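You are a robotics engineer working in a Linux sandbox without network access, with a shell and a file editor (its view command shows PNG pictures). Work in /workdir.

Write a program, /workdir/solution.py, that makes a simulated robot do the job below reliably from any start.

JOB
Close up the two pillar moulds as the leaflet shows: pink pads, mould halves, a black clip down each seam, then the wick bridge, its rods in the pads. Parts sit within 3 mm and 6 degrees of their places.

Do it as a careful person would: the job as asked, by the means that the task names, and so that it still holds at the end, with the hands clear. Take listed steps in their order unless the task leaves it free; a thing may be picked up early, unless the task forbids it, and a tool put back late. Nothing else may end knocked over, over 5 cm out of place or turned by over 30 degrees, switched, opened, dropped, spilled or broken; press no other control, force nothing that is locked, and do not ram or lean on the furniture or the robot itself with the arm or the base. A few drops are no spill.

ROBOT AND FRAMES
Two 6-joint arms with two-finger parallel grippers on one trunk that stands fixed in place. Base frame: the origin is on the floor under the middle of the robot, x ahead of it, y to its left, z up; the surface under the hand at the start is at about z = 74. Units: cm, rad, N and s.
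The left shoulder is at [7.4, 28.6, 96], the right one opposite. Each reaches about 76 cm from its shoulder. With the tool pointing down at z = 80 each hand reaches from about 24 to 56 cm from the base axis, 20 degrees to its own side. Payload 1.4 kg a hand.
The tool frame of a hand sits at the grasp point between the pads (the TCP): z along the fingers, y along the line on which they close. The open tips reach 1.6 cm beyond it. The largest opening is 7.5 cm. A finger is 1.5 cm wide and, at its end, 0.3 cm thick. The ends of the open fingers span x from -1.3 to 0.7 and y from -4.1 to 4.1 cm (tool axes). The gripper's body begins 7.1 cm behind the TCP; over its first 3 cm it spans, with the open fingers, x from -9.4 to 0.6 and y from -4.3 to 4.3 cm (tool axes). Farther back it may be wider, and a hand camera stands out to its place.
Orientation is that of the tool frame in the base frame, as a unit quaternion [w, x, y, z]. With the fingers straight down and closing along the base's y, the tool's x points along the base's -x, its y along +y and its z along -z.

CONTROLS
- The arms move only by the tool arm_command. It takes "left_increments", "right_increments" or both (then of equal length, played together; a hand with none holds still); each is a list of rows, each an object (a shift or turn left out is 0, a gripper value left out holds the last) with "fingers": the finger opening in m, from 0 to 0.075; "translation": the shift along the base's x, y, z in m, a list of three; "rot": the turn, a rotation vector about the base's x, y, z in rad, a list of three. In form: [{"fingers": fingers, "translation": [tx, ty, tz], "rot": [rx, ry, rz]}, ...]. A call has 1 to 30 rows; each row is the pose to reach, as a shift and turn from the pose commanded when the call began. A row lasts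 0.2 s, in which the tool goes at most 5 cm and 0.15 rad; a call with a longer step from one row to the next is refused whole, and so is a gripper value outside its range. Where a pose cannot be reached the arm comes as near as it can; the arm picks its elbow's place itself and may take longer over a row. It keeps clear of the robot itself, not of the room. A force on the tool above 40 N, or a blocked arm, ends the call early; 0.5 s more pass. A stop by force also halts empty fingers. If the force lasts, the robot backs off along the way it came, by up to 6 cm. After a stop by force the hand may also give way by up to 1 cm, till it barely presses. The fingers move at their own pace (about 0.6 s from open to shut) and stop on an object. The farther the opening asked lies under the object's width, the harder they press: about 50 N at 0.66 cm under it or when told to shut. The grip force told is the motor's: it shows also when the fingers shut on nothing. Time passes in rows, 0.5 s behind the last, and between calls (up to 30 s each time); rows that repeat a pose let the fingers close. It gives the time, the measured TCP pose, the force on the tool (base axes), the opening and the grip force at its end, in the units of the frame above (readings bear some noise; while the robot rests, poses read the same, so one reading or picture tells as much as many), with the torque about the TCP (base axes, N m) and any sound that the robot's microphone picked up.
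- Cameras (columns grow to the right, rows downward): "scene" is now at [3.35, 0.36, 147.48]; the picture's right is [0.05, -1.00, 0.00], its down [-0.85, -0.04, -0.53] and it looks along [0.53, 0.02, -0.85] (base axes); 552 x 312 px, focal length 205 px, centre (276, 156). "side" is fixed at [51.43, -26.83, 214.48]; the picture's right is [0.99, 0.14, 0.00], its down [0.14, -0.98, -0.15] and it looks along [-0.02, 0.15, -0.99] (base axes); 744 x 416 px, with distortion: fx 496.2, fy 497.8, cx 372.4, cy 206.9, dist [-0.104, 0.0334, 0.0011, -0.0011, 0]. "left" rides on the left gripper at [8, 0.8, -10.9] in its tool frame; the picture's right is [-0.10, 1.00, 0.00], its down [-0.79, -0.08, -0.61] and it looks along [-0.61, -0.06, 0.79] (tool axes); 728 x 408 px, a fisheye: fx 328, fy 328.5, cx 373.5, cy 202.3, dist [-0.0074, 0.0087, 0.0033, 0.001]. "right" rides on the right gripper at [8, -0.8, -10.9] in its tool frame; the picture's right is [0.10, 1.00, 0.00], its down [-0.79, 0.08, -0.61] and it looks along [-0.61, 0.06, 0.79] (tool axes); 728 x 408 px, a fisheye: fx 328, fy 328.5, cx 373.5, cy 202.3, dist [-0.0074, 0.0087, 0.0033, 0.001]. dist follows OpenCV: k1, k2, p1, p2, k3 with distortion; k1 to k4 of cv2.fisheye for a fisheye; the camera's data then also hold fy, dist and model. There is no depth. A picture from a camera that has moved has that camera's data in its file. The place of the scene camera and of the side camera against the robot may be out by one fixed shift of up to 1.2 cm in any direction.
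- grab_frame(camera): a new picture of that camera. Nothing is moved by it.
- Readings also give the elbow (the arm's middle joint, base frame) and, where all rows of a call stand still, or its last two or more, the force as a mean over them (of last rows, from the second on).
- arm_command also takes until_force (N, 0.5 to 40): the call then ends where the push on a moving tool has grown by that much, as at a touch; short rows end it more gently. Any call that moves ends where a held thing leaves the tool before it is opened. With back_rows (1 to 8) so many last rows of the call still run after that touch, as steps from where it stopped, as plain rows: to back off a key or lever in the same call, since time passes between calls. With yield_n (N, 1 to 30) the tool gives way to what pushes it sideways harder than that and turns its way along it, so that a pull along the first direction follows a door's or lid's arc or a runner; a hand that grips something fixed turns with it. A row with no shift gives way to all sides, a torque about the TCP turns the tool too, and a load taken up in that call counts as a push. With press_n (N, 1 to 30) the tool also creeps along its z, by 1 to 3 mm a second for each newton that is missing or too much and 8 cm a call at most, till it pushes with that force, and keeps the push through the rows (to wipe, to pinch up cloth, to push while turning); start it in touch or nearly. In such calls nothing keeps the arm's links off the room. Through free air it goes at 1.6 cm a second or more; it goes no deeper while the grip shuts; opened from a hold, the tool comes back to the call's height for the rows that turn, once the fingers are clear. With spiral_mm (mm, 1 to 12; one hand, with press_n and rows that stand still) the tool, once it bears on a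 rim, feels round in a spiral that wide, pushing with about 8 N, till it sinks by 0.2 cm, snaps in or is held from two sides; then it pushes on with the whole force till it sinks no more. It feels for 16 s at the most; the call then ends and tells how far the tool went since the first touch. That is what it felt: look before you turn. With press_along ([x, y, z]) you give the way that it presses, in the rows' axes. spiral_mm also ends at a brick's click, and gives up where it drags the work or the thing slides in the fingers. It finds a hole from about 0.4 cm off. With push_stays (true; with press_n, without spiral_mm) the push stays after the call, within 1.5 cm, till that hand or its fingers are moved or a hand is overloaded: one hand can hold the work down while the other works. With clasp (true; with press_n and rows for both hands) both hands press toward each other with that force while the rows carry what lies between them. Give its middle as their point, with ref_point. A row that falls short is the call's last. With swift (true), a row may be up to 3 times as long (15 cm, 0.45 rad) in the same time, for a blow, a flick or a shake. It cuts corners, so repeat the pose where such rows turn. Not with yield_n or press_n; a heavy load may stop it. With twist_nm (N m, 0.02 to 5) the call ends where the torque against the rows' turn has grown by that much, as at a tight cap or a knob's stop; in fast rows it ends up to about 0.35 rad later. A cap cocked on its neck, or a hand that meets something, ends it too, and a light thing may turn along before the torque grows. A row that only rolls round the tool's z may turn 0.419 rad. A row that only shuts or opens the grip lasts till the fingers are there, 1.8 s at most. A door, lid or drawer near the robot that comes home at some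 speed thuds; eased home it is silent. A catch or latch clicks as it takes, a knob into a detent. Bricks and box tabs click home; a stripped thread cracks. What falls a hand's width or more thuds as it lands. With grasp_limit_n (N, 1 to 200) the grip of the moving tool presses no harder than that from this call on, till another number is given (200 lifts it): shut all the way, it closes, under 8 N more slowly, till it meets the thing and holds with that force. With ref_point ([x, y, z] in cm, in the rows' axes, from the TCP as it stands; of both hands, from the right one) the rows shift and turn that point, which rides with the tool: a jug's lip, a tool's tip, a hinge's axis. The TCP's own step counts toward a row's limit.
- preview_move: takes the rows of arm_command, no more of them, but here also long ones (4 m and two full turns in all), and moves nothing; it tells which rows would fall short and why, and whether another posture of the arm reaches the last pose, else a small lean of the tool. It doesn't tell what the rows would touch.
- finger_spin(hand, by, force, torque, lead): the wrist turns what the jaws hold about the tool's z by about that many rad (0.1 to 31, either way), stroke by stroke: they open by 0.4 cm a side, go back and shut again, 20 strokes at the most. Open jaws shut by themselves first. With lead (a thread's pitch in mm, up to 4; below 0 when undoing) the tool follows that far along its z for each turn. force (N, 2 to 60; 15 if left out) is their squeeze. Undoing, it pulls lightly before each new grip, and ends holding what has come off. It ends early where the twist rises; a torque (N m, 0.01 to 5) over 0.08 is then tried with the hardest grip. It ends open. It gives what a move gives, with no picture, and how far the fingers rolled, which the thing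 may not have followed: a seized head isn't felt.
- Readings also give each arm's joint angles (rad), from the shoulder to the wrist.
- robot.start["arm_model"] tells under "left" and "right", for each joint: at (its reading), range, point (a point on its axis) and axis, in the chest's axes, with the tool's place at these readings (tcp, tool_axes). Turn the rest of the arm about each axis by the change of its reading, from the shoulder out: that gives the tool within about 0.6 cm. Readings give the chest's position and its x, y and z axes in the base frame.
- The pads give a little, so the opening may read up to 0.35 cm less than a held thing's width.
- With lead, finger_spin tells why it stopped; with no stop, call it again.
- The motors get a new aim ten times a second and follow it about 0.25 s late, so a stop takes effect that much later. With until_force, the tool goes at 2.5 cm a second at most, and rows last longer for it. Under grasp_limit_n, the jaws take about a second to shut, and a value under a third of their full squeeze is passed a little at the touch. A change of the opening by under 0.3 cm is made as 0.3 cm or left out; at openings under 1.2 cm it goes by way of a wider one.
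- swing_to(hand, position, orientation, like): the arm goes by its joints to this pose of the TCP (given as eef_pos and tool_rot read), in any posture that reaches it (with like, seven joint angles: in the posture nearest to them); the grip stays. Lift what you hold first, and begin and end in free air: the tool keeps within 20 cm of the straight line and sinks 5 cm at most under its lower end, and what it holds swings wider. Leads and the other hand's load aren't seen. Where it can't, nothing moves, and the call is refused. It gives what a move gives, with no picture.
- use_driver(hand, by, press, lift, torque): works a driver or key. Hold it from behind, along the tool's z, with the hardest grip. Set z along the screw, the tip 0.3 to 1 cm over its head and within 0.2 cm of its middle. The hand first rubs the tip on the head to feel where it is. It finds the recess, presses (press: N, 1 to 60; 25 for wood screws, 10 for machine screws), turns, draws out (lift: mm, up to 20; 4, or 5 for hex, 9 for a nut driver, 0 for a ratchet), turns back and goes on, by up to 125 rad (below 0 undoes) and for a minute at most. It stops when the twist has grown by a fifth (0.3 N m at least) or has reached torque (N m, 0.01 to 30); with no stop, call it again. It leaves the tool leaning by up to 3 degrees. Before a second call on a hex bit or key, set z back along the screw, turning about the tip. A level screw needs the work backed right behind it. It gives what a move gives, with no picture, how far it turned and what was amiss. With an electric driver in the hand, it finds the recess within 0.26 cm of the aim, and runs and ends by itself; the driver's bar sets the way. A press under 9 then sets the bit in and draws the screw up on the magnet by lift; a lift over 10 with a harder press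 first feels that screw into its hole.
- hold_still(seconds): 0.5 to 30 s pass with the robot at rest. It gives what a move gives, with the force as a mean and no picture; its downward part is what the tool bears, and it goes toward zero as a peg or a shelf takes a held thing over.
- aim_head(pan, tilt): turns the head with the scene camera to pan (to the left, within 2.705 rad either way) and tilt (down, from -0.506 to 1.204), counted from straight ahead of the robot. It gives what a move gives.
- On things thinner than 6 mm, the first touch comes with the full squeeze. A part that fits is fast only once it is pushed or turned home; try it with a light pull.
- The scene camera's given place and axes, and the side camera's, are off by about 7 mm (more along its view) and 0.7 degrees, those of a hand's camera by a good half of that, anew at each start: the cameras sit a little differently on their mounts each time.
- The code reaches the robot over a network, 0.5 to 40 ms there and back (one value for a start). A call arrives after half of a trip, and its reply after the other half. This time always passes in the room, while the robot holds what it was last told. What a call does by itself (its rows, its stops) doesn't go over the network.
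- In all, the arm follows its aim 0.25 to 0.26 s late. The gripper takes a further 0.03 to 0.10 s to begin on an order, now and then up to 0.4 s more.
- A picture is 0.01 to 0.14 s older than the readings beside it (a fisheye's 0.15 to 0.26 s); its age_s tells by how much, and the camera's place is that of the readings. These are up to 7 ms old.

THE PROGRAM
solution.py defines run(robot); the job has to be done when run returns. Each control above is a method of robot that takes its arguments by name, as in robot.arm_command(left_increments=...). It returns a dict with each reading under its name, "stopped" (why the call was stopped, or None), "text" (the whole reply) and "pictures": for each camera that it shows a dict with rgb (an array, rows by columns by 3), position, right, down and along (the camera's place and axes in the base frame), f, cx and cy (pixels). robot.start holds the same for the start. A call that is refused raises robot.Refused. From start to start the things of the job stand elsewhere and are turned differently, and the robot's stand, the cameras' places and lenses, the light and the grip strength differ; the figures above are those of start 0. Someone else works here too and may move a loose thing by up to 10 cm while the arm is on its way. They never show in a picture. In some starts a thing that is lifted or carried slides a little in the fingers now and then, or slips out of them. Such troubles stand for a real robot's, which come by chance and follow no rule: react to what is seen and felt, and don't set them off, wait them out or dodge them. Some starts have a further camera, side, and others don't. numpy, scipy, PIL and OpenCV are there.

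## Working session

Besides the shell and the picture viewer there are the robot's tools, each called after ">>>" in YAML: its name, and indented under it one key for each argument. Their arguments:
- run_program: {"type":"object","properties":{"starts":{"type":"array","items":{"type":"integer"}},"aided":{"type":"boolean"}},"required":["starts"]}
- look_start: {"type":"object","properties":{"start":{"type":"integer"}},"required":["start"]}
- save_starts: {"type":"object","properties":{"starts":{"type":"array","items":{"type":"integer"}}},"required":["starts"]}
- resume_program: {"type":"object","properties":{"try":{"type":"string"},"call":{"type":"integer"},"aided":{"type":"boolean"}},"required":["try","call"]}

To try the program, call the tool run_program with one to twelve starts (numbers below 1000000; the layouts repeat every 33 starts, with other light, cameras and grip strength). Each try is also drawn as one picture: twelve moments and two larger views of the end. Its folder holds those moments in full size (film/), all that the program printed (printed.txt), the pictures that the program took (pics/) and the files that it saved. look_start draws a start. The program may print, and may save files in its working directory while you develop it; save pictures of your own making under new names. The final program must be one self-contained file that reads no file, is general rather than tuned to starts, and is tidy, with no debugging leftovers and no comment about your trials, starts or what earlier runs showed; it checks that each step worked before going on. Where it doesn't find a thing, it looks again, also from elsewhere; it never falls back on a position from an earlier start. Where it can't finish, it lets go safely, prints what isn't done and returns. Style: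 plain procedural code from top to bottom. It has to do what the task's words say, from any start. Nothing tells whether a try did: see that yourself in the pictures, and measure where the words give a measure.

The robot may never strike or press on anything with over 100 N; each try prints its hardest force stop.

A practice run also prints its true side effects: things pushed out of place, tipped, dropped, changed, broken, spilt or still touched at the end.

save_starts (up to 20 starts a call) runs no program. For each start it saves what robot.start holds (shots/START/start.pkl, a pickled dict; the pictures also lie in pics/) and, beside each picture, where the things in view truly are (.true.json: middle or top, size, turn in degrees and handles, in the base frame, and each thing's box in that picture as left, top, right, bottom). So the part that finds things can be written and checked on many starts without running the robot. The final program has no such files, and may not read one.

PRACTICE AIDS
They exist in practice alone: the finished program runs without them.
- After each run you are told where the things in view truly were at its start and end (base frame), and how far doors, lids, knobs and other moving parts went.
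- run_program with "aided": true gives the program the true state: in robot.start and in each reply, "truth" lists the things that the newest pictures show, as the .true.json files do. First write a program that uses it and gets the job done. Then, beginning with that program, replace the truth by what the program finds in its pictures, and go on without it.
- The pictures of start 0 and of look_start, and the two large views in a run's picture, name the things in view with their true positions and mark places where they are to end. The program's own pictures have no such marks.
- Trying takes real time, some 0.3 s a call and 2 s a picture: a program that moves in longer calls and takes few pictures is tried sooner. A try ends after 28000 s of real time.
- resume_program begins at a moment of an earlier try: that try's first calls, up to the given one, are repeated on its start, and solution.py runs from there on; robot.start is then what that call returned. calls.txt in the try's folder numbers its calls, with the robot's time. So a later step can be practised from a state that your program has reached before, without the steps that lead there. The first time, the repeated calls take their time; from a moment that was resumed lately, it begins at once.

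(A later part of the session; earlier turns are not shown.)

```bash
cd /workdir/dev; cat src/8_plan.py
```

```text
# ---------------------------------------------------------------- choosing grips

DOWN = pose(turn=Y * np.pi)
USUAL_TILTS, ODD_TILTS = range(-28, 77, 4), [*range(-172, -50, 12), -44, -36, *range(84, 181, 12)]
ODD = 4.0     # the cost of a way of doing things that is only a last resort
ELBOW_ROOM = 0.6     # a loose part that is closer than this to the gripper is in its way
STRAIGHT_LIFT = {"pad": 2.0, "half": 3.0, "clip": 5.5, "bridge": 2.5}


def sunk_part(tilt, depth):
    """From where to where along a rim, counted from their hold, the fingers reach below it at this tilt and depth."""
    outline = np.concatenate([np.linspace(FINGER[i, [edge, 0]], FINGER[i + 1, [edge, 0]], 40)
                              for edge in (1, 2) for i in (1, 2, 3)]) - PINCH[::2]
    along, down = (outline @ pose(turn=Y * tilt * DEG)[:3:2, :3:2]).T
    return np.array([along[down > -depth].min() - 0.2, along[down > -depth].max()])


def grip_pose(point, face, tilt, along=0.0, skew=0.0):
    """The fingers closing on this point, across the direction face; angles are in degrees."""
    return (pose(point, Z * (face - 90) * DEG) @ DOWN @ pose(X * along, X * skew * DEG)
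            @ pose(turn=-Y * tilt * DEG) @ pose(-PINCH))


def wall_grips(sides, tilt):
    """Pinches in the middle of each wall of a mould half, as deep as the walls beside it allow."""
    for depth in np.arange(1.3, -0.3, -0.05):
        if np.ptp(sunk_part(tilt, depth)) < 2 * APOTHEM[sides] * np.tan(np.pi / sides) - 0.4:
            break
    point, along = [APOTHEM[sides] + WALL / 2, 0, HALF_HEIGHT - depth], -sunk_part(tilt, depth).mean()
    return [(pose(turn=Z * face) @ grip_pose(point, flip, tilt, along), 3 * max(0, 0.8 - depth) ** 2)
            for face in np.arange(1, sides, 2) * np.pi / sides for flip in (0, 180)]


def rim_grips(sides, tilt):
    """Shallow pinches beside each corner of a half's rim, also askew. They keep the gripper off the table when it lies there."""
    corners = half_ring(sides, APOTHEM[sides] + WALL / 2, 0.2)
    rim = np.c_[np.r_[[[10, 0.2]], corners, [[-10, 0.2]]], np.full(len(corners) + 2, HALF_HEIGHT - 0.6)]
    sunk, grips = sunk_part(tilt, 0.6), []
    for corner, onward in zip(np.r_[rim[1:-1], rim[1:-1]], np.r_[rim[2:] - rim[1:-1], rim[:-2] - rim[1:-1]]):
        if np.ptp(sunk) < np.linalg.norm(onward) - 0.4:
            point, heading = corner + 0.4 * unit(onward), np.arctan2(onward[1], onward[0]) / DEG
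            grips += [(grip_pose(point, heading + face, tilt, -edge, skew), 2 * ODD + abs(skew) / 8)
                      for face, edge in zip((270, 90), sunk) for skew in (-30, -15, 0, 15, 30)]
    return grips


def family(kind):
    return kind.split()[-1].rstrip("46")


def grip_width(kind, grip):
    return WALL if family(kind) == "half" else np.ptp(SHAPES[kind]["bulk"] @ grip[:3, 1])


def grips_at(kind, tilt):
    """The fingers' poses in a part's frame at this tilt, each with a cost for holding less surely."""
    sides, usual = 6 if kind.endswith("6") else 4, tilt in USUAL_TILTS
    corners = np.arange(sides) * 360 / sides
    faces, middle = corners + 180 / sides, SHAPES[kind]["middle"]
    by_the_ends = [(grip_pose(middle, face, tilt, 0, skew), ODD) for face in faces for skew in (-90, 90) if tilt in range(0, 80, 16)]
    if family(kind) == "pad":
        over_rim = RIM_TOP - PLATE_TOP + 0.15 + 0.6 * abs(np.cos(tilt * DEG)) + 0.47 * abs(np.sin(tilt * DEG))
        point, along = Z * over_rim if usual else middle, usual * max(0, tilt - 30) / 35
        return ([(grip_pose(point, face, tilt, along), 0) for face in faces]
                + [(grip_pose(point, face, tilt, along + 0.4), ODD) for face in faces if along > 0.35]
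                + [(grip_pose(Z * (PAD_HEIGHT - over_rim), face, tilt), 0.5) for face in faces if abs(tilt) > 120]
                + [(grip_pose(Z * 1.75 if usual else middle, corner, tilt), 2 * ODD) for corner in corners] + by_the_ends)
    if family(kind) == "clip":
        point = Z * (3.3 if abs(tilt) < 100 else 1.1)
        return [(grip_pose(point, face, tilt), ODD * (face % 90 > 0)) for face in range(0, 360, 45)] + by_the_ends
    if family(kind) == "half" and abs(tilt) < 80:
        return wall_grips(sides, tilt) + rim_grips(sides, tilt)
    if kind == "bridge" and usual:
        grips = [(grip_pose(Z * (ROD_LENGTH + 0.62), face, tilt, along, skew) @ pose(-Z * back), abs(along) / 20 + cost)
                 for along in (-9, -6, -4, 0, 4, 6, 9) for face in (90, 270)
                 for skew, back, cost in ((0, 0, 0), (-90, 0.3, ODD), (90, 0.3, ODD), (180, 0.35, ODD))]
        return [(grip, cost) for grip, cost in grips if gripper_gaps(grip[None], CLOUDS[kind], 3.6)[0] > 0.4]
    return []


def as_table(grips):
    return dict(zip(("pose", "tilt", "cost", "width", "leeway"), map(np.array, zip(*grips))))


@functools.lru_cache(maxsize=None)
def grip_table(kind, odd_ones):
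    """The usual grips on a part; the odd ones are for parts that stand far off or have fallen over."""
    return as_table([(grip, tilt, cost, grip_width(kind, grip), 0.0)
                     for tilt in [*USUAL_TILTS, *ODD_TILTS] for grip, cost in grips_at(kind, tilt)
                     if odd_ones or (tilt in USUAL_TILTS and cost < ODD)])


def present_hold(thing):
    return as_table([(inverse(thing["rest"]), 0, 0, thing["width"], 1.2)])


def gripper_gaps(poses, points, widths):
    """For each pose of the fingers, opened a little beyond a width, the gripper's distance from these points."""
    if not len(points) or not len(poses):
        return np.full(len(poses), 10.0)
    x, y, z = ((points - poses[:, None, :3, 3]) @ poses[:, :3, :3]).transpose(2, 0, 1)
    y, half = abs(y), np.reshape(widths, (-1, 1)) / 2
    back, front, thick = (np.interp(z, FINGER[:, 0], FINGER[:, column]) for column in (1, 2, 3))
    fingers = (back - x, x - front, half - y, y - half - 0.6 - thick, -7.1 - z, z - 1.6)
    body = (-10.0 - x, x - 1.0, y - np.maximum(4.7, half + 3.2), -26 - z, z + 6.5 + 0.08 * x)
    camera = (-x, x - 10.2, y - 2.2, -13.3 - z, z + 9.8, 0.785 * x + 0.62 * z - 0.75)
    return np.min([functools.reduce(np.maximum, sides).min(1) for sides in (fingers, body, camera)], 0)


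def cloud_of(body):
    return apply(place(body), CLOUDS[body["kind"]])


def loose_parts():
    return [thing for thing in things("loose") if family(thing["kind"]) in ("pad", "half", "clip")]


def obstacles(near, *but):
    """Points on everything round this place, except on these things."""
    clouds = [cloud_of(body) for body in solids()
              if body["kind"] in CLOUDS and body["state"] != "held" and not any(body is other for other in but)]
    points = np.concatenate(clouds + [WORLD["clutter"]])
    return points[np.linalg.norm(points - near, axis=1) < 26 + points[:, 2] - TABLE]


def table_gaps(poses, grips):
    """How far the fingertips, and the rest of the gripper, stay from the table. A present hold is allowed a little more."""
    heights = corners_along(2, poses, grips["width"] + 2.0) - TABLE
    return heights[..., :4].min(-1) - 0.1 + grips["leeway"], heights[..., 4:].min(-1) - 0.4 + grips["leeway"]


def crowding(thing, T, grips, wanted):
    """For each wanted grip on a thing at this pose, the cost of coming close to the table and to other things.

    Only loose parts may be in the way: they can be set aside, each of them once."""
    movable = [part for part in loose_parts() if part["detour"] or not part["set aside"]]
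    poses, costs = T @ grips["pose"], np.full(len(wanted), np.inf)
    gaps, firm_gaps = (gripper_gaps(poses[wanted], obstacles(T[:3, 3], thing, *but), grips["width"][wanted])
                       for but in ([], movable))
    tight = np.clip(1 - np.minimum(gaps, table_gaps(poses, grips)[1][wanted]) / 1.5, 0, 1.5)
    blocked, grazing = gaps < np.minimum(firm_gaps, ELBOW_ROOM), np.maximum(-firm_gaps, 0) / 0.2
    costs[wanted] = np.where(grazing > 1, np.inf, 2 * tight ** 2 + 3 * blocked + ODD * grazing)
    return costs


def strain(places, grips, lift):
    """For each place of a thing, each hand and each grip, the cost of the arm being near its limits there or above."""
    poses = np.asarray(places)[:, None] @ grips["pose"]
    clear = (np.minimum(*table_gaps(poses, grips)) > 0) & (poses[..., 2, 2] < 0.2)
    room = np.full((len(places), 2, len(grips["pose"])), -1.0)
    for side, hand in enumerate(SIDE):
        room[:, side][clear] = np.minimum(*(joints_for(hand, raised(poses[clear], up))[1] for up in (0, lift)))
    return np.where(room < 0, np.inf, 2.5 * np.clip(1 - room / 0.12, 0, 1) ** 2)


def effort(thing, T, grips, lift):
    """For each hand and grip, the cost of holding a thing at this pose."""
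    costs = strain([T], grips, lift)[0]
    return costs + crowding(thing, T, grips, np.isfinite(costs).any(0))


def sharing(places, grips):
    """Costs that keep each hand to its own end of the bridge, so that both can hold it at these places."""
    along, margin = corners_along(0, grips["pose"], grips["width"]), 1.5 - 2 * grips["leeway"]
    end = (along.min(1) > margin).astype(float) - (along.max(1) < -margin)
    leftward = np.asarray(places)[:, 1, 0, None, None] * np.array(list(SIDE.values()))[:, None] * end
    return np.where(leftward > 0.7, 0, np.inf)


def spare_places(thing, stances, count):
    """So many poses on free parts of the table, each with a cost for how close other things are."""
    spots, shape = WORLD["free table"], shape_of(thing)
    points = np.concatenate([cloud_of(body)[::3] for body in WORLD["bodies"] if body is not thing and body["kind"] in CLOUDS])
    gaps = np.linalg.norm(spots[:, None, :2] - points[:, :2], axis=2).min(1) - min(shape["half size"][0], 9)
    free = np.flatnonzero(gaps > 2)
    ways = [stance @ pose(turn=Z * spin * DEG) @ pose(-shape["middle"])
            for stance, _ in stances for spin in range(0, 360, stances[0][1])]
    turns = [on_support(thing["kind"], pose(turn=Z * yaw * DEG) @ way, 0) for way in ways for yaw in range(0, 360, 20)]
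    pairs = np.random.default_rng(0).permutation(len(free) * len(turns))[:count]
    spot, turn = free[pairs // len(turns)], pairs % len(turns)
    places = np.array(turns)[turn]
    places[:, :3, 3] += spots[spot]
    return places, np.clip(1 - gaps[spot] / 7, 0, 1)


def tried_in_vain(poses):
    """For each pose of the fingers, a cost for each earlier try from much the same pose."""
    return sum(ODD * (np.linalg.norm(poses[:, :3, 3] - T[:3, 3], axis=1) < 1.5)
               * (np.linalg.norm(poses[:, :3, :3] - T[:3, :3], axis=(1, 2)) < 0.25) for T in WORLD["tried poses"])


def taking_costs(thing, odd_ones):
    """The grips to choose from, and the cost for each hand of taking the thing so. A present hold is the first grip."""
    grips, T = grip_table(thing["kind"], odd_ones), place(thing)
    if thing["state"] != "held":
        lift = (0.3 if odd_ones else 1.0) + 3.5 * (thing["state"] == "stored")
        return grips, grips["cost"] + effort(thing, T, grips, lift) + tried_in_vain(T @ grips["pose"])
    grips = {name: np.r_[column, grips[name]] for name, column in present_hold(thing).items()}
    costs = np.full((2, len(grips["cost"])), np.inf)
    if thing["offered"]:
        costs = grips["cost"] + effort(thing, T, grips, 1.0) + tried_in_vain(T @ grips["pose"]) + sharing([T], grips)[0]
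    holder = [held_by(hand) is thing for hand in SIDE]
    costs[holder] = np.where(np.arange(costs.shape[1]) == 0, 0, np.inf)
    return grips, costs


def seating_costs(thing, seats, grips):
    """The cost for each seat, hand and grip. A clip may be let go a little short of home."""
    lift = STRAIGHT_LIFT[family(thing["kind"])]
    costs = np.array([effort(thing, T, grips, lift) for T in seats])
    if family(thing["kind"]) == "clip":
        costs = np.minimum(costs, [ODD + effort(thing, raised(T, 1.8), grips, lift - 1.8) for T in seats])
    finger_under = abs(grips["pose"][:, 2, 1]) > 0.5
    return costs + grips["cost"] + ((grips["tilt"] - 5) / 25) ** 2 + 5 * ODD * finger_under


def onward_costs(costs, hand_over):
    """From the costs for each hand and grip of going on from spare places, those for each hand that brings a thing."""
    best = costs.min(2)
    return np.where(hand_over[:, None], best[:, ::-1], best.min(1, keepdims=True))[:, :, None]


def spare_place_plan(thing, seats, grips, taking, seating):
    """The best plan that first takes the thing to a spare place. The bridge can't stand there: it is handed over.

    A thing that has fallen over may need two more spare places before it is held the right way up."""
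    toppled = thing["fell"] and (thing["came from"] if thing["state"] == "held" else place(thing))[2, 2] < 0.9
    toppled &= family(thing["kind"]) != "half"
    places, tight = spare_places(thing, STANCES[thing["kind"]][:None if toppled else 1], 1200 if toppled else 2500)
    hand_over = (thing["kind"] == "bridge") & ((places[:, 2, 2] > 0.9) | (np.arange(len(places)) % 4 > 0))
    places[hand_over, 2, 3] = TABLE + (17 if toppled else 12) - ROD_LENGTH * places[hand_over, 2, 2]
    there_and_on = [np.linalg.norm(places[:, :3, 3] - T[:3, 3], axis=1) / 100 for T in (place(thing), seats[0])]
    detour = (1.2 + tight + sum(there_and_on))[:, None, None]
    useful = np.flatnonzero((taking < taking.min() + 2 * ODD).any(0) | (seating < seating.min() + 2 * ODD).any(0) | toppled)
    grips, taking, seating = pick_rows(grips, useful), taking[:, useful], seating[:, useful]
    leaning = np.minimum(grips["tilt"] ** 2, 60 ** 2) / 50 ** 2
    there = strain(places, grips, 4.0) + np.where(hand_over[:, None, None], sharing(places, grips), 0)
    order = np.argsort((detour + there + taking + leaning + onward_costs(there + seating, hand_over)).min((1, 2)))
    places, hand_over, detour, there = (column[order if toppled else order[:45:3]] for column in (places, hand_over, detour, there))
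    there += [[crowding(thing, T, grips, np.isfinite(costs).any(0))] for T, costs in zip(places, there)]
    for _ in range(3 if toppled else 1):
        by_way_of = detour + there + leaning + onward_costs(there + seating, hand_over)
        seating = np.minimum(seating, by_way_of.min(0) + ODD + grips["cost"])
    index, side, grip = np.unravel_index((taking + by_way_of).argmin(), there.shape)
    return (taking + by_way_of).min(), side, useful[grip], None, places[index]


def plan_move(thing, seats):
    """Choose a hand, a grip, and the number of a seat or else a spare place on the way to one. None if there is no way."""
    for odd_ones in (False, True):
        grips, taking = taking_costs(thing, odd_ones)
        seating = seating_costs(thing, seats, grips)
        direct = taking + seating + (1000 if thing["kind"] == "unread clip" or thing["detour"] else 0)
        number, side, grip = np.unravel_index(direct.argmin(), direct.shape)
        plans = [(direct.min(), side, grip, number, None)]
        if direct.min() > taking.min() + seating.min() + 1.5:
            plans.append(spare_place_plan(thing, seats, grips, taking, seating.min(0)))
        cost, side, grip, number, spare = min(plans, key=lambda plan: plan[0])
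        if cost < 2 * ODD:
            break
    TRACE("plan", thing["kind"], thing["state"], list(SIDE)[side], "tilt", grips["tilt"][grip], "extra", round(grips["cost"][grip], 1), "cost", round(cost, 2), "direct", round(direct.min(), 2), "pick", round(taking.min(), 2), "seat", round(seating.min(), 2), None if spare is None else spare[:2, 3].round())
    return (list(SIDE)[side], grips["pose"][grip], number, spare) if cost < 1000 else None


# The parts in the leaflet's order, each with its kind and its seat on the base. The rear is the base's +y side.
MOULD_TOP = LEDGE + HALF_HEIGHT + CLIP_CAP
SEATS = {
    "six-sided pad": ("pad6", pose([SOCKET_X[6], 0, PLATE_TOP])),
    "square pad": ("pad4", pose([SOCKET_X[4], 0, PLATE_TOP])),
    "rear six-sided half": ("half6", pose([SOCKET_X[6], 0, LEDGE])),
    "rear square half": ("half4", pose([SOCKET_X[4], 0, LEDGE])),
    "front six-sided half": ("half6", pose([SOCKET_X[6], 0, LEDGE], Z * np.pi)),
    "front square half": ("half4", pose([SOCKET_X[4], 0, LEDGE], Z * np.pi)),
    "six-sided mould's inner clip": ("clip", pose([SOCKET_X[6] + CLIP_OUT, 0, MOULD_TOP - CLIP_HEIGHT])),
    "square mould's inner clip": ("clip", pose([SOCKET_X[4] - CLIP_OUT, 0, MOULD_TOP - CLIP_HEIGHT], Z * np.pi)),
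    "six-sided mould's outer clip": ("clip", pose([SOCKET_X[6] - CLIP_OUT, 0, MOULD_TOP - CLIP_HEIGHT], Z * np.pi)),
    "square mould's outer clip": ("clip", pose([SOCKET_X[4] + CLIP_OUT, 0, MOULD_TOP - CLIP_HEIGHT])),
    "wick bridge": ("bridge", pose(Z * (MOULD_TOP - ROD_LENGTH)))}


def alike_seats(kind, seat):
    """The seat in all the turns in which the part is the same."""
    count = {"pad6": 6, "pad4": 4, "bridge": 2}.get(kind, 1)
    return [seat @ pose(turn=Z * 2 * np.pi * turn / count) for turn in range(count)]
```

```bash
cd /workdir/dev; cat src/9_job.py | head -300
```

```text
# ---------------------------------------------------------------- finding the parts

# Places of the open fingers against a point, in their own axes, from which the hand's camera sees that point.
PEERING_OFFSETS = [(4, 0, -14.3), (14, 0, -12), (20, 0, -6), (10, 0, -20), (22, 0, -20), (8, 19, -18), (8, -19, -18)]


def set_up(robot):
    WORLD.clear()
    WORLD.update({"robot": robot, "bodies": [], "cov": np.zeros((0, 0)), "eyes": {}, "arms": {},
                  "missing": 0, "dead ends": 0, "refuted": [], "tried poses": [], "clutter": np.zeros((0, 3))})
    for camera in ("scene", *SIDE):
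        steady, offsets, unsteady = HAND_ERRORS if camera in SIDE else HEAD_ERRORS
        WORLD["eyes"][camera] = add_body(
            "eye", np.eye(4), unsteady, unsteady=unsteady, joints=np.inf, effects=0.0, mount=np.eye(4),
            steady=add_body("error", np.eye(4), steady), offsets=add_body("error", np.eye(4), offsets),
            white=np.log(np.float32([165, 150, 130])))
    for hand in SIDE:
        eye = WORLD["eyes"][hand]
        WORLD["arms"][hand] = {"eye": eye, "fingers": add_body("fingers", np.eye(4), spread(0.35, 0.35, 0.3, 0.3), eye)}
    note(robot.start)
    for hand, arm in WORLD["arms"].items():
        arm["command"] = arm["eye"]["reading"]
        arm["eye"]["mount"] = inverse(arm["command"]) @ given_pose(robot.start["pictures"][hand])
    WORLD["stand"] = add_body("robot stand", np.eye(4), spread(0.1, 0.1, 0.1, 0.1))
    kinds = ["base", "block"] + [kind.replace("clip", "unread clip") for kind, _ in SEATS.values()]
    WORLD["base"], WORLD["block"], *_, bridge = [add_body(kind, np.eye(4), np.eye(6), state="lost") for kind in kinds]
    store(bridge)


def depth_in(region):
    return cv2.distanceTransform(np.uint8(region), cv2.DIST_L2, 5)


def chart_table(view):
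    """From the head's picture, note where the table is bare, and where other things may stand on it."""
    bare = table_region(view, expected_colours(view) < UNMODELLED)
    table = cv2.morphologyEx(np.uint8(bare), cv2.MORPH_CLOSE, np.ones((13, 13))) > 0
    free = (depth_in(bare) > 6) & (depth_in(depth_in(table) < 12) < 5.5)
    WORLD["free table"] = GROUND[3::3, ::3][free[3::3, ::3]]
    beyond = depth_in(~table) * (np.cumsum(bare, 0) > 15)
    WORLD["clutter"] = (GROUND + Z * (1 + 1.9 * beyond[..., None]))[:, ::2][((beyond > 1) & (beyond < 14))[:, ::2]]
    WORLD["out of bounds"] = GROUND[beyond > 4]


def stray_spots(view, thing, near, radius):
    """The spots round a point at which this view may show a lost thing: first those that are near, stout and in the open."""
    clues, spots = clues_for(view, thing["kind"]), []
    depths = depth_in(clues[shape_of(thing)["colours"][0]] > 0.1)
    for (left, top, width, height, _), spot in stray_patches(view, thing["kind"], clues):
        box = np.s_[max(top - 3, 0):top + height + 3, max(left - 3, 0):left + width + 3]
        stoutness, openness = depths[box].max() / pixels_per_cm(view, spot), view["bare"][box].mean()
        distance = np.hypot(*(spot - near)[:2])
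        if distance < radius and stoutness > 0.45 and (abs(WORLD["out of bounds"] - spot)[:, :2].max(1) > 0.5).all():
            spots.append((distance - 60 * min(stoutness, 0.9) - 100 * min(openness, 0.4), spot))
    return [spot for _, spot in sorted(spots, key=lambda entry: entry[0])]


def survey():
    """Look over the whole table with the head, the arms being out of the way."""
    for hand in SIDE:
        park(hand)
    for pan in (0.0, 0.45, -0.45):
        note(WORLD["robot"].aim_head(pan=pan, tilt=1.0))
        view = look("scene")
        if pan == 0:
            chart_table(view)
            for thing in things("lost"):
                thing["hints"] = stray_spots(view, thing, middle_of(thing), 100)[:3]
        if all(thing["fell"] for thing in things("lost")):
            break


def use(hand):
    """Clear the table for this hand."""
    for other in SIDE:
        if other != hand and not (held_by(other) and held_by(other)["offered"]):
            park(other)


def peer_at(point, facing=Z):
    """Take a view with a hand's camera close to a point, if possible from the side that faces this way."""
    turns = [pose(point, Z * heading * DEG) @ pose(turn=-Y * tilt * DEG) @ DOWN @ pose(turn=Z * roll * DEG)
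             for heading in range(-90, 91, 30) for tilt in (0, 25, 50, 70) for roll in range(-120, 121, 30)]
    poses = np.array([T @ pose(offset) for T in turns for offset in PEERING_OFFSETS])
    clear = (corners_along(2, poses, 7.5).min(1) > CARRY_LEVEL - 1) & (corners_along(0, poses, 7.5).min(1) > STAND_FRONT + 1)
    clear[clear] = gripper_gaps(poses[clear], obstacles(point), 4) > 2
    choices = []
    for hand in SIDE:
        sight = (poses @ WORLD["eyes"][hand]["mount"])[:, :3, 3] - point
        worth = np.maximum(0.3 + unit(sight) @ facing, 0.02) / np.linalg.norm(sight, axis=1) / (1 + tried_in_vain(poses))
        worth *= clear & (joints_for(hand, poses)[1] > 0.03)
        choices.append((worth.max(), hand, poses[worth.argmax()]))
    worth, hand, T = max(choices, key=lambda choice: choice[0])
    if worth > 0:
        use(hand)
        WORLD["tried poses"].append(T)
        travel(hand, T, None if held_by(hand) else 7.5)
    return look(hand)


def make_out(thing, spot):
    """Look at a spot from several sides to see whether this lost part is there, and how it lies."""
    kind, bulk, views, matches = thing["kind"], shape_of(thing)["bulk"].mean(0), [], []
    for facing in (Y + 0.6 * Z, -Y + 0.6 * Z, Z):
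        view = peer_at(spot, unit(facing))
        views.append({**view, "eye": dict(view["eye"]), "clues": clues_for(view, kind)})
        if thing["state"] != "lost":
            return
    for cover, T in best_covers(views, kind, spot):
        if family(kind) in ("half", "clip") and T[2, 2] < 0:
            T = T @ upended(kind)
        if kind == "bridge" and T[2, 2] > 0.85:     # rods that hang down are mostly hidden
            T = T @ turned_about(np.eye(4), bulk, -X * np.arctan2(T[2, 1], T[2, 2]))
        on_table = underside(kind, T) < TABLE + 0.3
        T = on_support(kind, T) if on_table else T
        leeway = spread(0.4, 0.08 if on_table else 0.4, 5, 5, -T[:3, :3] @ bulk)
        set_loose(thing, T, leeway)
        matches.append((cover + 0.4 * try_pose(view, thing, T, leeway)[0] ** 4, T, leeway))
        TRACE("cover", kind, round(cover, 3), thing["seen"], round(match_of(thing), 2), middle_of(thing).round(1), T[:3, 2].round(2))
    score, T, leeway = max(matches, key=lambda match: match[0])
    set_loose(thing, try_pose(view, thing, T, leeway / 4)[1], leeway)
    if score < 0.65:
        forget(thing)
    elif kind == "bridge" and np.linalg.norm(apply(T, bulk) - apply(in_block(), bulk)) < 1.5:
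        store(thing)
    else:
        thing["fell"] = True
        take_in(next(hand for hand in SIDE if WORLD["eyes"][hand] is view["eye"]), view["picture"])


def look_for(thing):
    """Look for a lost thing with the hands' cameras: where the head saw its colour, where it last was, and all over."""
    all_over = [(22, -30), (42, -35), (62, -25), (42, 0), (22, 0), (22, 30), (42, 35), (62, 25)]
    for spot in filter(in_work_area, thing["hints"] + [middle_of(thing)] + all_over):
        if thing["state"] == "lost":
            spot = np.r_[spot[:2], TABLE]
            strays = stray_spots(peer_at(spot), thing, spot, 15)
            if strays and thing["state"] == "lost" and thing["kind"] not in ("base", "block"):
                make_out(thing, strays[0])


def unseated(kind):
    return [thing for thing in solids() if thing["kind"].endswith(kind) and thing["seat"] is None]


def find(kind):
    """The parts of this kind that are yet to be seated. If none is known, look for one."""
    for thing in things("lost"):
        if not unseated(kind) and any(rides_on(body, thing) and body["kind"].endswith(kind) for body in WORLD["bodies"]):
            look_for(thing)
    if not unseated(kind):
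        WORLD["missing"] = -1
        WORLD["dead ends"] += 2
        raise Setback(f"no {family(kind)} is to be seen")
    return unseated(kind)


def inspect_clip(clip):
    """Look at those sides and ends of a clip that are in doubt, till it is known how it is turned."""
    for face, outward in enumerate((-X, -Y, X, Y, Z, -Z)):
        slot, facing = clip["slot"], place(clip)[:3, :3] @ outward
        rivals = slot[:4] if face < 4 else slot[4:]
        in_doubt = slot[face] == rivals.max() == np.sort(rivals)[-2] and (face < 4 or clip["fell"])
        if clip["kind"] == "unread clip" and clip["state"] == "loose" and in_doubt and facing[2] > -0.5:
            peer_at(middle_of(clip), facing)


def choose_part(name):
    """The part to take next: the last one marked for a detour, else one for this seat that was begun with or is nearest."""
    kind, seat = SEATS[name]
    seat = place(WORLD["base"]) @ seat
    parts = sorted((part for part in loose_parts() if part["detour"]), key=lambda part: part["set aside"])[-1:] or find(kind)
    thing = min(parts, key=lambda part: (not part["begun"], part["kind"] == "unread clip", apart(place(part), seat)[0]))
    thing["begun"] = True
    if thing["kind"] == "unread clip":
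        inspect_clip(thing)
    if thing["state"] == "lost":
        raise Setback("something has been moved")
    if family(thing["kind"]) == "half" and abs(thing["T"][2, 2]) < 0.5:
        ends = thing["T"], thing["T"] @ upended(thing["kind"])
        thing["T"] = min(ends, key=lambda T: effort(thing, T, grip_table(thing["kind"], True), 1.0).min())
    return thing


# ---------------------------------------------------------------- picking up and putting down
# A target is a pose that counts from a body, or the mean of several such poses.

def target_pose(target):
    poses = [place(body) @ T for body, T in target]
    return nudged(poses[0], np.mean([step_between(poses[0], T) for T in poses], 0))


def fingers_for(hand, T):
    """The fingers' pose that brings what they hold, or else themselves, to this pose."""
    return T @ inverse(held_by(hand)["T"]) if held_by(hand) else T


def check_hold(hand):
    """Make sure that the load of this hand is still between its fingers."""
    thing = held_by(hand)
    if thing and WORLD["arms"][hand]["fingers"]["opening"] < 0.4 * thing["width"]:
        thing["fell"] = True
        forget(thing)
        raise Setback("the part slipped out of the fingers")


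def watch(hand, target):
    """Look with a hand, and make sure that its load is still in it and its target still there."""
    before = target_pose(target)
    check_hold(hand)
    look(hand)
    distance, angle = apart(before, target_pose(target))
    if distance > 2 or angle > 10 * DEG or any(rides_on(body, lost) for body, _ in target for lost in things("lost")):
        raise Setback("something has been moved")


def home_in(hand, target, offset, allowed, height_weight=0.33, move=steer):
    """Steer by the hand's camera till the load, or else the fingers, is at this offset from the target."""
    for attempt in range(6):
        move(hand, fingers_for(hand, pose(offset) @ target_pose(target)))
        watch(hand, target)
        goal = within_reach(hand, fingers_for(hand, pose(offset) @ target_pose(target)))
        load = inverse(fingers_for(hand, np.eye(4)))
        miss = step_between(finger_pose(hand) @ load, goal @ load)
        TRACE("  miss", np.round(offset, 1), (miss[:3] * 10).round(1), (miss[3:] / DEG).round(1))
        worst = max(np.hypot(*miss[:2]), abs(miss[2]) * height_weight, np.linalg.norm(miss[3:]) * 2.5)
        if worst < allowed * (1 + attempt / 4):
            break
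    if np.linalg.norm(miss[:3]) > 1.5:
        raise Setback("the arm doesn't get there")


def withdraw(hand, thing, opening, distance=3.5):
    """Open the fingers and draw them off a part. If something keeps them from opening, they must not wedge in it."""
    fingers, opening = WORLD["arms"][hand]["fingers"], min(opening, 7.5)
    ease_off(hand)
    set_fingers(hand, opening)
    if fingers["opening"] < opening - 0.3:
        TRACE("blocked opening", fingers["opening"], opening)
        set_fingers(hand, max(fingers["opening"] - 0.1, 0))
    T = finger_pose(hand)
    glide(hand, within_reach(hand, pose(way_out(thing, T) * distance) @ T))


def close_on(hand, thing, grip):
    """Steer the fingers round a part and shut them. Returns the part's pose in their frame."""
    fingers, width, target = WORLD["arms"][hand]["fingers"], grip_width(thing["kind"], grip), [(thing, grip)]
    before = way_out(thing, target_pose(target)) * 2.6
    hovers = np.array([pose(before + Z * height) @ target_pose(target) for height in (3, 5, 7, 9)])
    first = np.argmax(np.minimum(gripper_gaps(hovers, obstacles(middle_of(thing), thing), width), 1.5))
    travel(hand, hovers[first], min(width + 2.0, 7.5))
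    watch(hand, target)
    if first:
        home_in(hand, target, before + Z * 3, 0.5)
    seen, match = thing["seen"], match_of(thing)
    home_in(hand, target, before, 0.3)
    if max(match, match_of(thing)) < 0.5 and thing["state"] != "held":
        if max(seen, thing["seen"]) >= 12:
            forget(thing)
        raise Setback("the part is not to be seen between the fingers")
    if before[2] < 1.5 and family(thing["kind"]) == "half":
        for share in (0.6, 0):
            home_in(hand, target, before * share, 0.2, 1.0, glide)
    else:
        home_in(hand, target, before * 0, 0.15, 0.7)
    # The closing fingers square the part up between them; only a miss in their own plane stays.
    miss = as_step(inverse(target_pose(target)) @ finger_pose(hand))
    set_fingers(hand, 0)
    TRACE("closed", fingers["opening"])
    skew = np.arcsin(grip[2, 1]) if family(thing["kind"]) == "half" else 0.0
    if not 0.4 * width < fingers["opening"] < width + 0.7 + abs(skew):
        raise Setback("the fingers missed the part")
    squared = turned_about(grip, apply(grip, PINCH), skew * unit(np.cross(Z, grip[:3, 1])))
    return inverse(squared @ nudged(np.eye(4), miss * [1, 0, 1, 0, 1, 0]))


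def draw_out(hand):
    """Lift the bridge out of its block. The rods bind when askew, so it must neither droop nor be leaned."""
    bridge, block, low = held_by(hand), WORLD["block"], WORLD["arms"][hand]["command"]
    T, foot = finger_pose(hand), place(bridge)[:3, 3]
    tipped = turned_about(T, foot, np.cross(foot - T[:3, 3], Z) * 0.2 * DEG)
    inward = unit((SHOULDER[hand] - foot) * [1, 1, 0])
    for height in (2.0, 5.5):
        glide(hand, first_in_reach(hand, [pose(inward * shift + Z * height) @ tipped for shift in np.arange(0, 2, 0.1)]))
    watch(hand, [(WORLD["stand"], T)])
    if block["state"] == "lost" or (block["seen"] >= 12 and block["agrees"] < 0.7):
        press(hand, raised(low, -0.5))
        store(bridge)
        withdraw(hand, bridge, bridge["width"] + 2.0)
        raise Setback("the block comes along with the bridge")


def pick_up(hand, thing, grip):
    """Grip a part, which the other hand may be holding out, and lift it a little."""
    fingers, width = WORLD["arms"][hand]["fingers"], grip_width(thing["kind"], grip)
    planned, givers = place(thing) @ grip, [other for other in SIDE if held_by(other)]
    stored = thing["state"] == "stored"
    use(hand)
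    try:
        in_hand = close_on(hand, thing, grip)
```

```bash
cd /workdir/dev; cat src/9_job.py | tail -n +301
```

```text
    except Setback:
        WORLD["tried poses"].append(planned)
        withdraw(hand, thing, width + 2.0)
        raise
    thing.update({"came from": place(thing), "width": width, "offered": False})
    attach(thing, finger_pose(hand) @ in_hand, spread(0.08, 0.08, 1.3, 1.3, in_hand[:3, 3] - PINCH), fingers, "held")
    for giver in givers:
        withdraw(giver, thing, width + 2.0)
        park(giver)
    if stored:
        draw_out(hand)
    else:
        glide(hand, within_reach(hand, pose(4.0 * upward(finger_pose(hand))) @ finger_pose(hand)))
        watch(hand, [(WORLD["stand"], np.eye(4))])


def press(hand, command, wiggle=0.0):
    """Go slowly to a command, then circle this widely round it. The arm gives, so a command beyond a stop is a push."""
    turns = np.arange(1, 19) * np.pi / 3
    circling = [pose(wiggle * np.sin(turn / 6) * np.array([np.cos(turn), np.sin(turn), 0])) @ command for turn in turns]
    play(hand, rows_along(hand, [command], 0.4) + (circling if wiggle else []) + [command])


def hold_out(hand, spot):
    """Offer the held part to the other hand at this pose."""
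    travel(hand, fingers_for(hand, spot))
    watch(hand, [(WORLD["stand"], spot)])
    held_by(hand).update(offered=True, detour=False)


def put_down(hand, spot):
    """Stand the held part at a pose in which it rests, and let go of it."""
    thing, target = held_by(hand), [(WORLD["stand"], spot)]
    travel(hand, fingers_for(hand, raised(spot, 4)))
    watch(hand, target)
    home_in(hand, target, Z * 0.7, 0.35)
    drop = underside(thing["kind"], place(thing)) - underside(thing["kind"], spot)
    press(hand, raised(WORLD["arms"][hand]["command"], -drop - 0.3))
    set_loose(thing, nudged(spot, step_between(spot, place(thing)) * [1, 1, 0, 0, 0, 1]), spread(0.3, 0.03, 0.1, 3))
    withdraw(hand, thing, thing["width"] + 1.6)
    look(hand)


# ---------------------------------------------------------------- seating

# For each sort of part, the stops on the way to its seat: offset from the seat and the miss allowed there.
APPROACH = {"pad": [((0, 0, 2.0), 0.25), ((0, 0, 1.0), 0.08)],
            "half": [((0, 0.7, 2.6), 0.3), ((0, 0.15, 1.2), 0.1)],
            "clip": [((0, 0, 5.0), 0.3), ((0, 0, 4.45), 0.05)],
            "bridge": [((0, 0, 9.8), 0.5), ((0, 0, 5.0), 0.5), ((0, 0, 2.3), 0.15)]}
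# How far over its seat a part that misses comes to rest, below what it is surely in, and how far aside it is tried.
ENTRY = {"pad": (0.6, 0.3, 0.12), "half": (0.8, 0.45, 0.12), "clip": (4.0, 3.3, 0.09), "bridge": (1.5, 1.1, 0.5)}


def push_down(hand, target, command, wiggle=0.0):
    """Press to this command. Returns how far the held part then is above and beside its target."""
    press(hand, command, wiggle)
    check_hold(hand)
    look(hand)
    miss = step_between(target_pose(target), place(held_by(hand)))
    TRACE("pressed", wiggle, (miss[:3] * 10).round(1), (miss[3:] / DEG).round(1))
    return miss[2], np.hypot(*miss[:2])


def enter_seat(hand, target):
    """Steer the held part over its seat and ease it in. Only a light push is used: a mould tips over readily."""
    sort, axes = family(held_by(hand)["kind"]), target_pose(target)[:3, :3]
    stops, (entry, inside, dither) = APPROACH[sort], ENTRY[sort]
    travel(hand, fingers_for(hand, pose(axes @ stops[0][0] * [3, 3, 1] + 2 * Z) @ target_pose(target)))
    watch(hand, target)
    across = unit(finger_pose(hand)[:3, 1] * [1, 1, 0])
    for attempt, (ahead, aside) in enumerate(((0, 0), (1, 0), (-1, 0), (0, 0.7), (0, -0.7), (2, 0), (-2, 0))):
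        shift = dither * (ahead * np.cross(across, Z) + aside * across)
        for offset, allowed in stops[-1 if attempt else 0:]:
            home_in(hand, target, axes @ offset + shift, allowed)
        hover = WORLD["arms"][hand]["command"]
        if sort == "half":
            shift = shift - 0.15 * axes[:, 1]
        home = command_for(hand, fingers_for(hand, pose(shift) @ target_pose(target)))
        if sort == "half":
            press(hand, raised(home, 1.15))
        for depth, wiggle in ((0.9, 0), (1.3, 0 if sort == "clip" else 0.4)):
            above, beside = push_down(hand, target, raised(home, entry - depth), wiggle)
            if above < inside and beside < 0.6:
                return True
        press(hand, hover)
    return False


def push_home(hand, target):
    """Push a part that has entered its seat down as far as the fingers can follow it."""
    thing, short = held_by(hand), 0
    if thing["kind"] == "clip":
        heights = np.arange(0, 2.5, 0.2)
        poses = np.array([fingers_for(hand, raised(target_pose(target), height)) for height in heights])
        short = heights[np.argmax(gripper_gaps(poses, obstacles(poses[0, :3, 3]), thing["width"]) > 0.15)]
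    if thing["kind"] == "bridge":
        home_in(hand, target, Z * 0.5, 0.1)
    above = step_between(target_pose(target), place(thing))[2]
    home = command_for(hand, fingers_for(hand, raised(target_pose(target), short)))
    for depth in (0.25, 0.35, 0.7):
        if above > short + 0.2:
            above, _ = push_down(hand, target, raised(home, max(above - short - 1.8, -depth)))


def settle(thing, name):
    """Count a part as seated if it is close enough to this seat. Tells whether it is."""
    top = pose(shape_of(thing)["middle"] * [1, 1, 2])
    for seat in alike_seats(*SEATS[name]):
        seat = place(WORLD["base"]) @ seat
        distance, angle = apart(seat @ top, place(thing) @ top)
        if distance < (0.22 if thing["kind"] == "bridge" else 0.35) and angle < 6 * DEG:
            attach(thing, seat, SEAT_PLAY, WORLD["base"], "seated")
            thing["seat"] = name
    return thing["seat"] == name


def check_seat(hand, thing, name, seat):
    """Make sure that a part that this hand has let go sits in its place. A clip in doubt is also seen from its side."""
    top, side = shape_of(thing)["middle"] * [1, 1, 2], place(WORLD["base"])[:3, 1]
    for again in range(2 if thing["kind"] == "clip" else 1):
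        attach(thing, place(WORLD["base"]) @ seat, spread(0.15, 0.1, 1.5, 2, -top), WORLD["base"], "seated")
        view = peer_at(middle_of(thing), side if side[0] < 0 else -side) if again else look(hand)
        follow_slide(view, thing, (0, -0.4, -0.8, -1.2, -1.6), (), 6)
        TRACE("seated", thing["kind"], again, (step_between(seat @ pose(top), thing["T"] @ pose(top)) * np.repeat([10, 1 / DEG], 3)).round(1), thing["seen"], round(thing["agrees"], 2))
        gone = thing["seen"] >= 12 and thing["agrees"] < 0.35
        if not gone and settle(thing, name):
            return
    if gone:
        thing["fell"] = True
        forget(thing)
        raise Setback("it is not in its seat")
    set_loose(thing, place(thing), spread(0.3, 0.3, 2, 2, -top))
    raise Setback("it doesn't sit right")


def seat_part(hand, name, seat):
    thing, target = held_by(hand), [(WORLD["base"], seat)]
    if thing["kind"] == "clip":
        target = [(half, inverse(half["rest"]) @ seat) for half in things("seated")
                  if family(half["kind"]) == "half" and apart(half["rest"], seat)[0] < 7.5]
    if not enter_seat(hand, target):
        thing["detour"] = True
        raise Setback("it doesn't go in")
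    push_home(hand, target)
    set_loose(thing, place(thing), spread(0.3, 0.3, 2, 2))
    withdraw(hand, thing, thing["width"] + 1.1, 7.0 if thing["kind"] == "bridge" else 3.5)
    check_seat(hand, thing, name, seat)


# ---------------------------------------------------------------- the job

def open_seats():
    return [name for name in SEATS if not any(thing["seat"] == name for thing in WORLD["bodies"])]


def easiest_place(hand, places, costs):
    """The one of these poses, which have these costs, at which the hand can best leave what it holds."""
    costs = costs + strain(places, present_hold(held_by(hand)), 4.0)[:, list(SIDE).index(hand), 0]
    if np.isinf(costs.min()):
        raise Setback("there is no place to put it")
    return places[costs.argmin()]


def lay_down(hand):
    """Put what a hand still holds on a free part of the table."""
    thing = held_by(hand)
    if thing:
        places, tight = spare_places(thing, STANCES[thing["kind"]], 2500)
        unsteady = (places[:, 2, 2] > 0.9) == (thing["kind"] == "bridge")
        put_down(hand, easiest_place(hand, places, tight + ODD * unsteady))


def in_the_way(thing, grip, places, room):
    """The loose parts that the gripper would come closer to than this, with a thing so held at these places."""
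    poses, width = np.array(places) @ grip, grip_width(thing["kind"], grip)
    return [part for part in loose_parts() if part is not thing and gripper_gaps(poses, cloud_of(part), width).min() < room]


def walled_in():
    """The loose parts that will be much harder to reach once the moulds stand."""
    moulds = np.concatenate([apply(place(WORLD["base"]) @ seat, CLOUDS[kind][::2])
                             for kind, seat in SEATS.values() if family(kind) in ("half", "clip")])
    parts = []
    for part in loose_parts():
        grips, costs = taking_costs(part, False)
        rows = np.flatnonzero(costs.min(0) < costs.min() + 2.5)
        if len(rows) and gripper_gaps(place(part) @ grips["pose"][rows], moulds, grips["width"][rows]).max() < 1:
            parts.append(part)
    return parts


def set_aside(parts):
    """Mark and number these parts, each only once, for a detour to a spare place. Tells whether any was marked."""
    parts = [part for part in parts if not part["set aside"]]
    for part in parts:
        TRACE("set aside", part["kind"], place(part)[:2, 3].round())
        part.update({"set aside": 1 + max(body["set aside"] for body in WORLD["bodies"]), "detour": True})
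    return bool(parts)


def back_out(thing):
    """Count a dead end with this part, and find the part afresh from close by."""
    WORLD["dead ends"] += 1
    thing["detour"] = False
    if thing["state"] == "loose":
        forget(thing)
        peer_at(middle_of(thing))


def work_on(name):
    """Take the next step towards filling this seat."""
    TRACE("JOB", name)
    for hand in SIDE:
        check_hold(hand)
    if len(things("lost")) > WORLD["missing"]:
        survey()
        if any(thing["fell"] for thing in things("lost")):
            for thing in things("lost"):
                look_for(thing)
    WORLD["missing"] = len(things("lost"))
    base = find("base")[0]
    if name == "rear six-sided half":
        set_aside(walled_in())
    thing = things("held")[0] if things("held") else choose_part(name)
    own = next(other for other in open_seats() if thing["kind"].endswith(SEATS[other][0]))
    if thing["state"] == "loose" and settle(thing, own):
        return
    thing["detour"] |= own != name
    seats = alike_seats(*SEATS[own])
    plan = plan_move(thing, [place(base) @ seat for seat in seats])
    if plan is None:
        back_out(thing)
        raise Setback("no grip reaches it")
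    hand, grip, number, spare = plan
    goal = place(base) @ seats[number] if spare is None else spare
    if held_by(hand) is not thing:
        if thing["offered"] or not set_aside(in_the_way(thing, grip, [place(thing), goal], ELBOW_ROOM)):
            pick_up(hand, thing, grip)
    elif spare is None and set_aside(in_the_way(thing, grip, [goal], 0)):
        thing["detour"] = True
    elif spare is None:
        seat_part(hand, name, seats[number])
    elif underside(thing["kind"], spare) < TABLE + 1:
        put_down(hand, spare)
    elif own == name:
        hold_out(hand, spare)
    else:
        put_down(hand, easiest_place(hand, np.array(alike_seats("bridge", in_block())), 0))


def attempt(label, step, *arguments):
    """Carry out a step, and report it if it does not work."""
    try:
        step(*arguments)
    except (Setback, ValueError, WORLD["robot"].Refused) as trouble:
        TRACE("SETBACK", trouble, traceback.format_exc() if isinstance(trouble, ValueError) else "")
        print(f"{label}: {trouble}")


def run(robot):
    set_up(robot)
    steps_left = dict.fromkeys(SEATS, 30)
    while open_seats() and steps_left[open_seats()[0]] and WORLD["dead ends"] < 6:
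        name = open_seats()[0]
        steps_left[name] -= 1
        attempt(name, work_on, name)
    for hand in SIDE:
        attempt("letting go", lay_down, hand)
        attempt("clearing the hands", park, hand)
    TRACE(look("scene") and "")
    print("Not done: " + ", ".join(open_seats()) if open_seats() else "Both moulds are closed up.")
```

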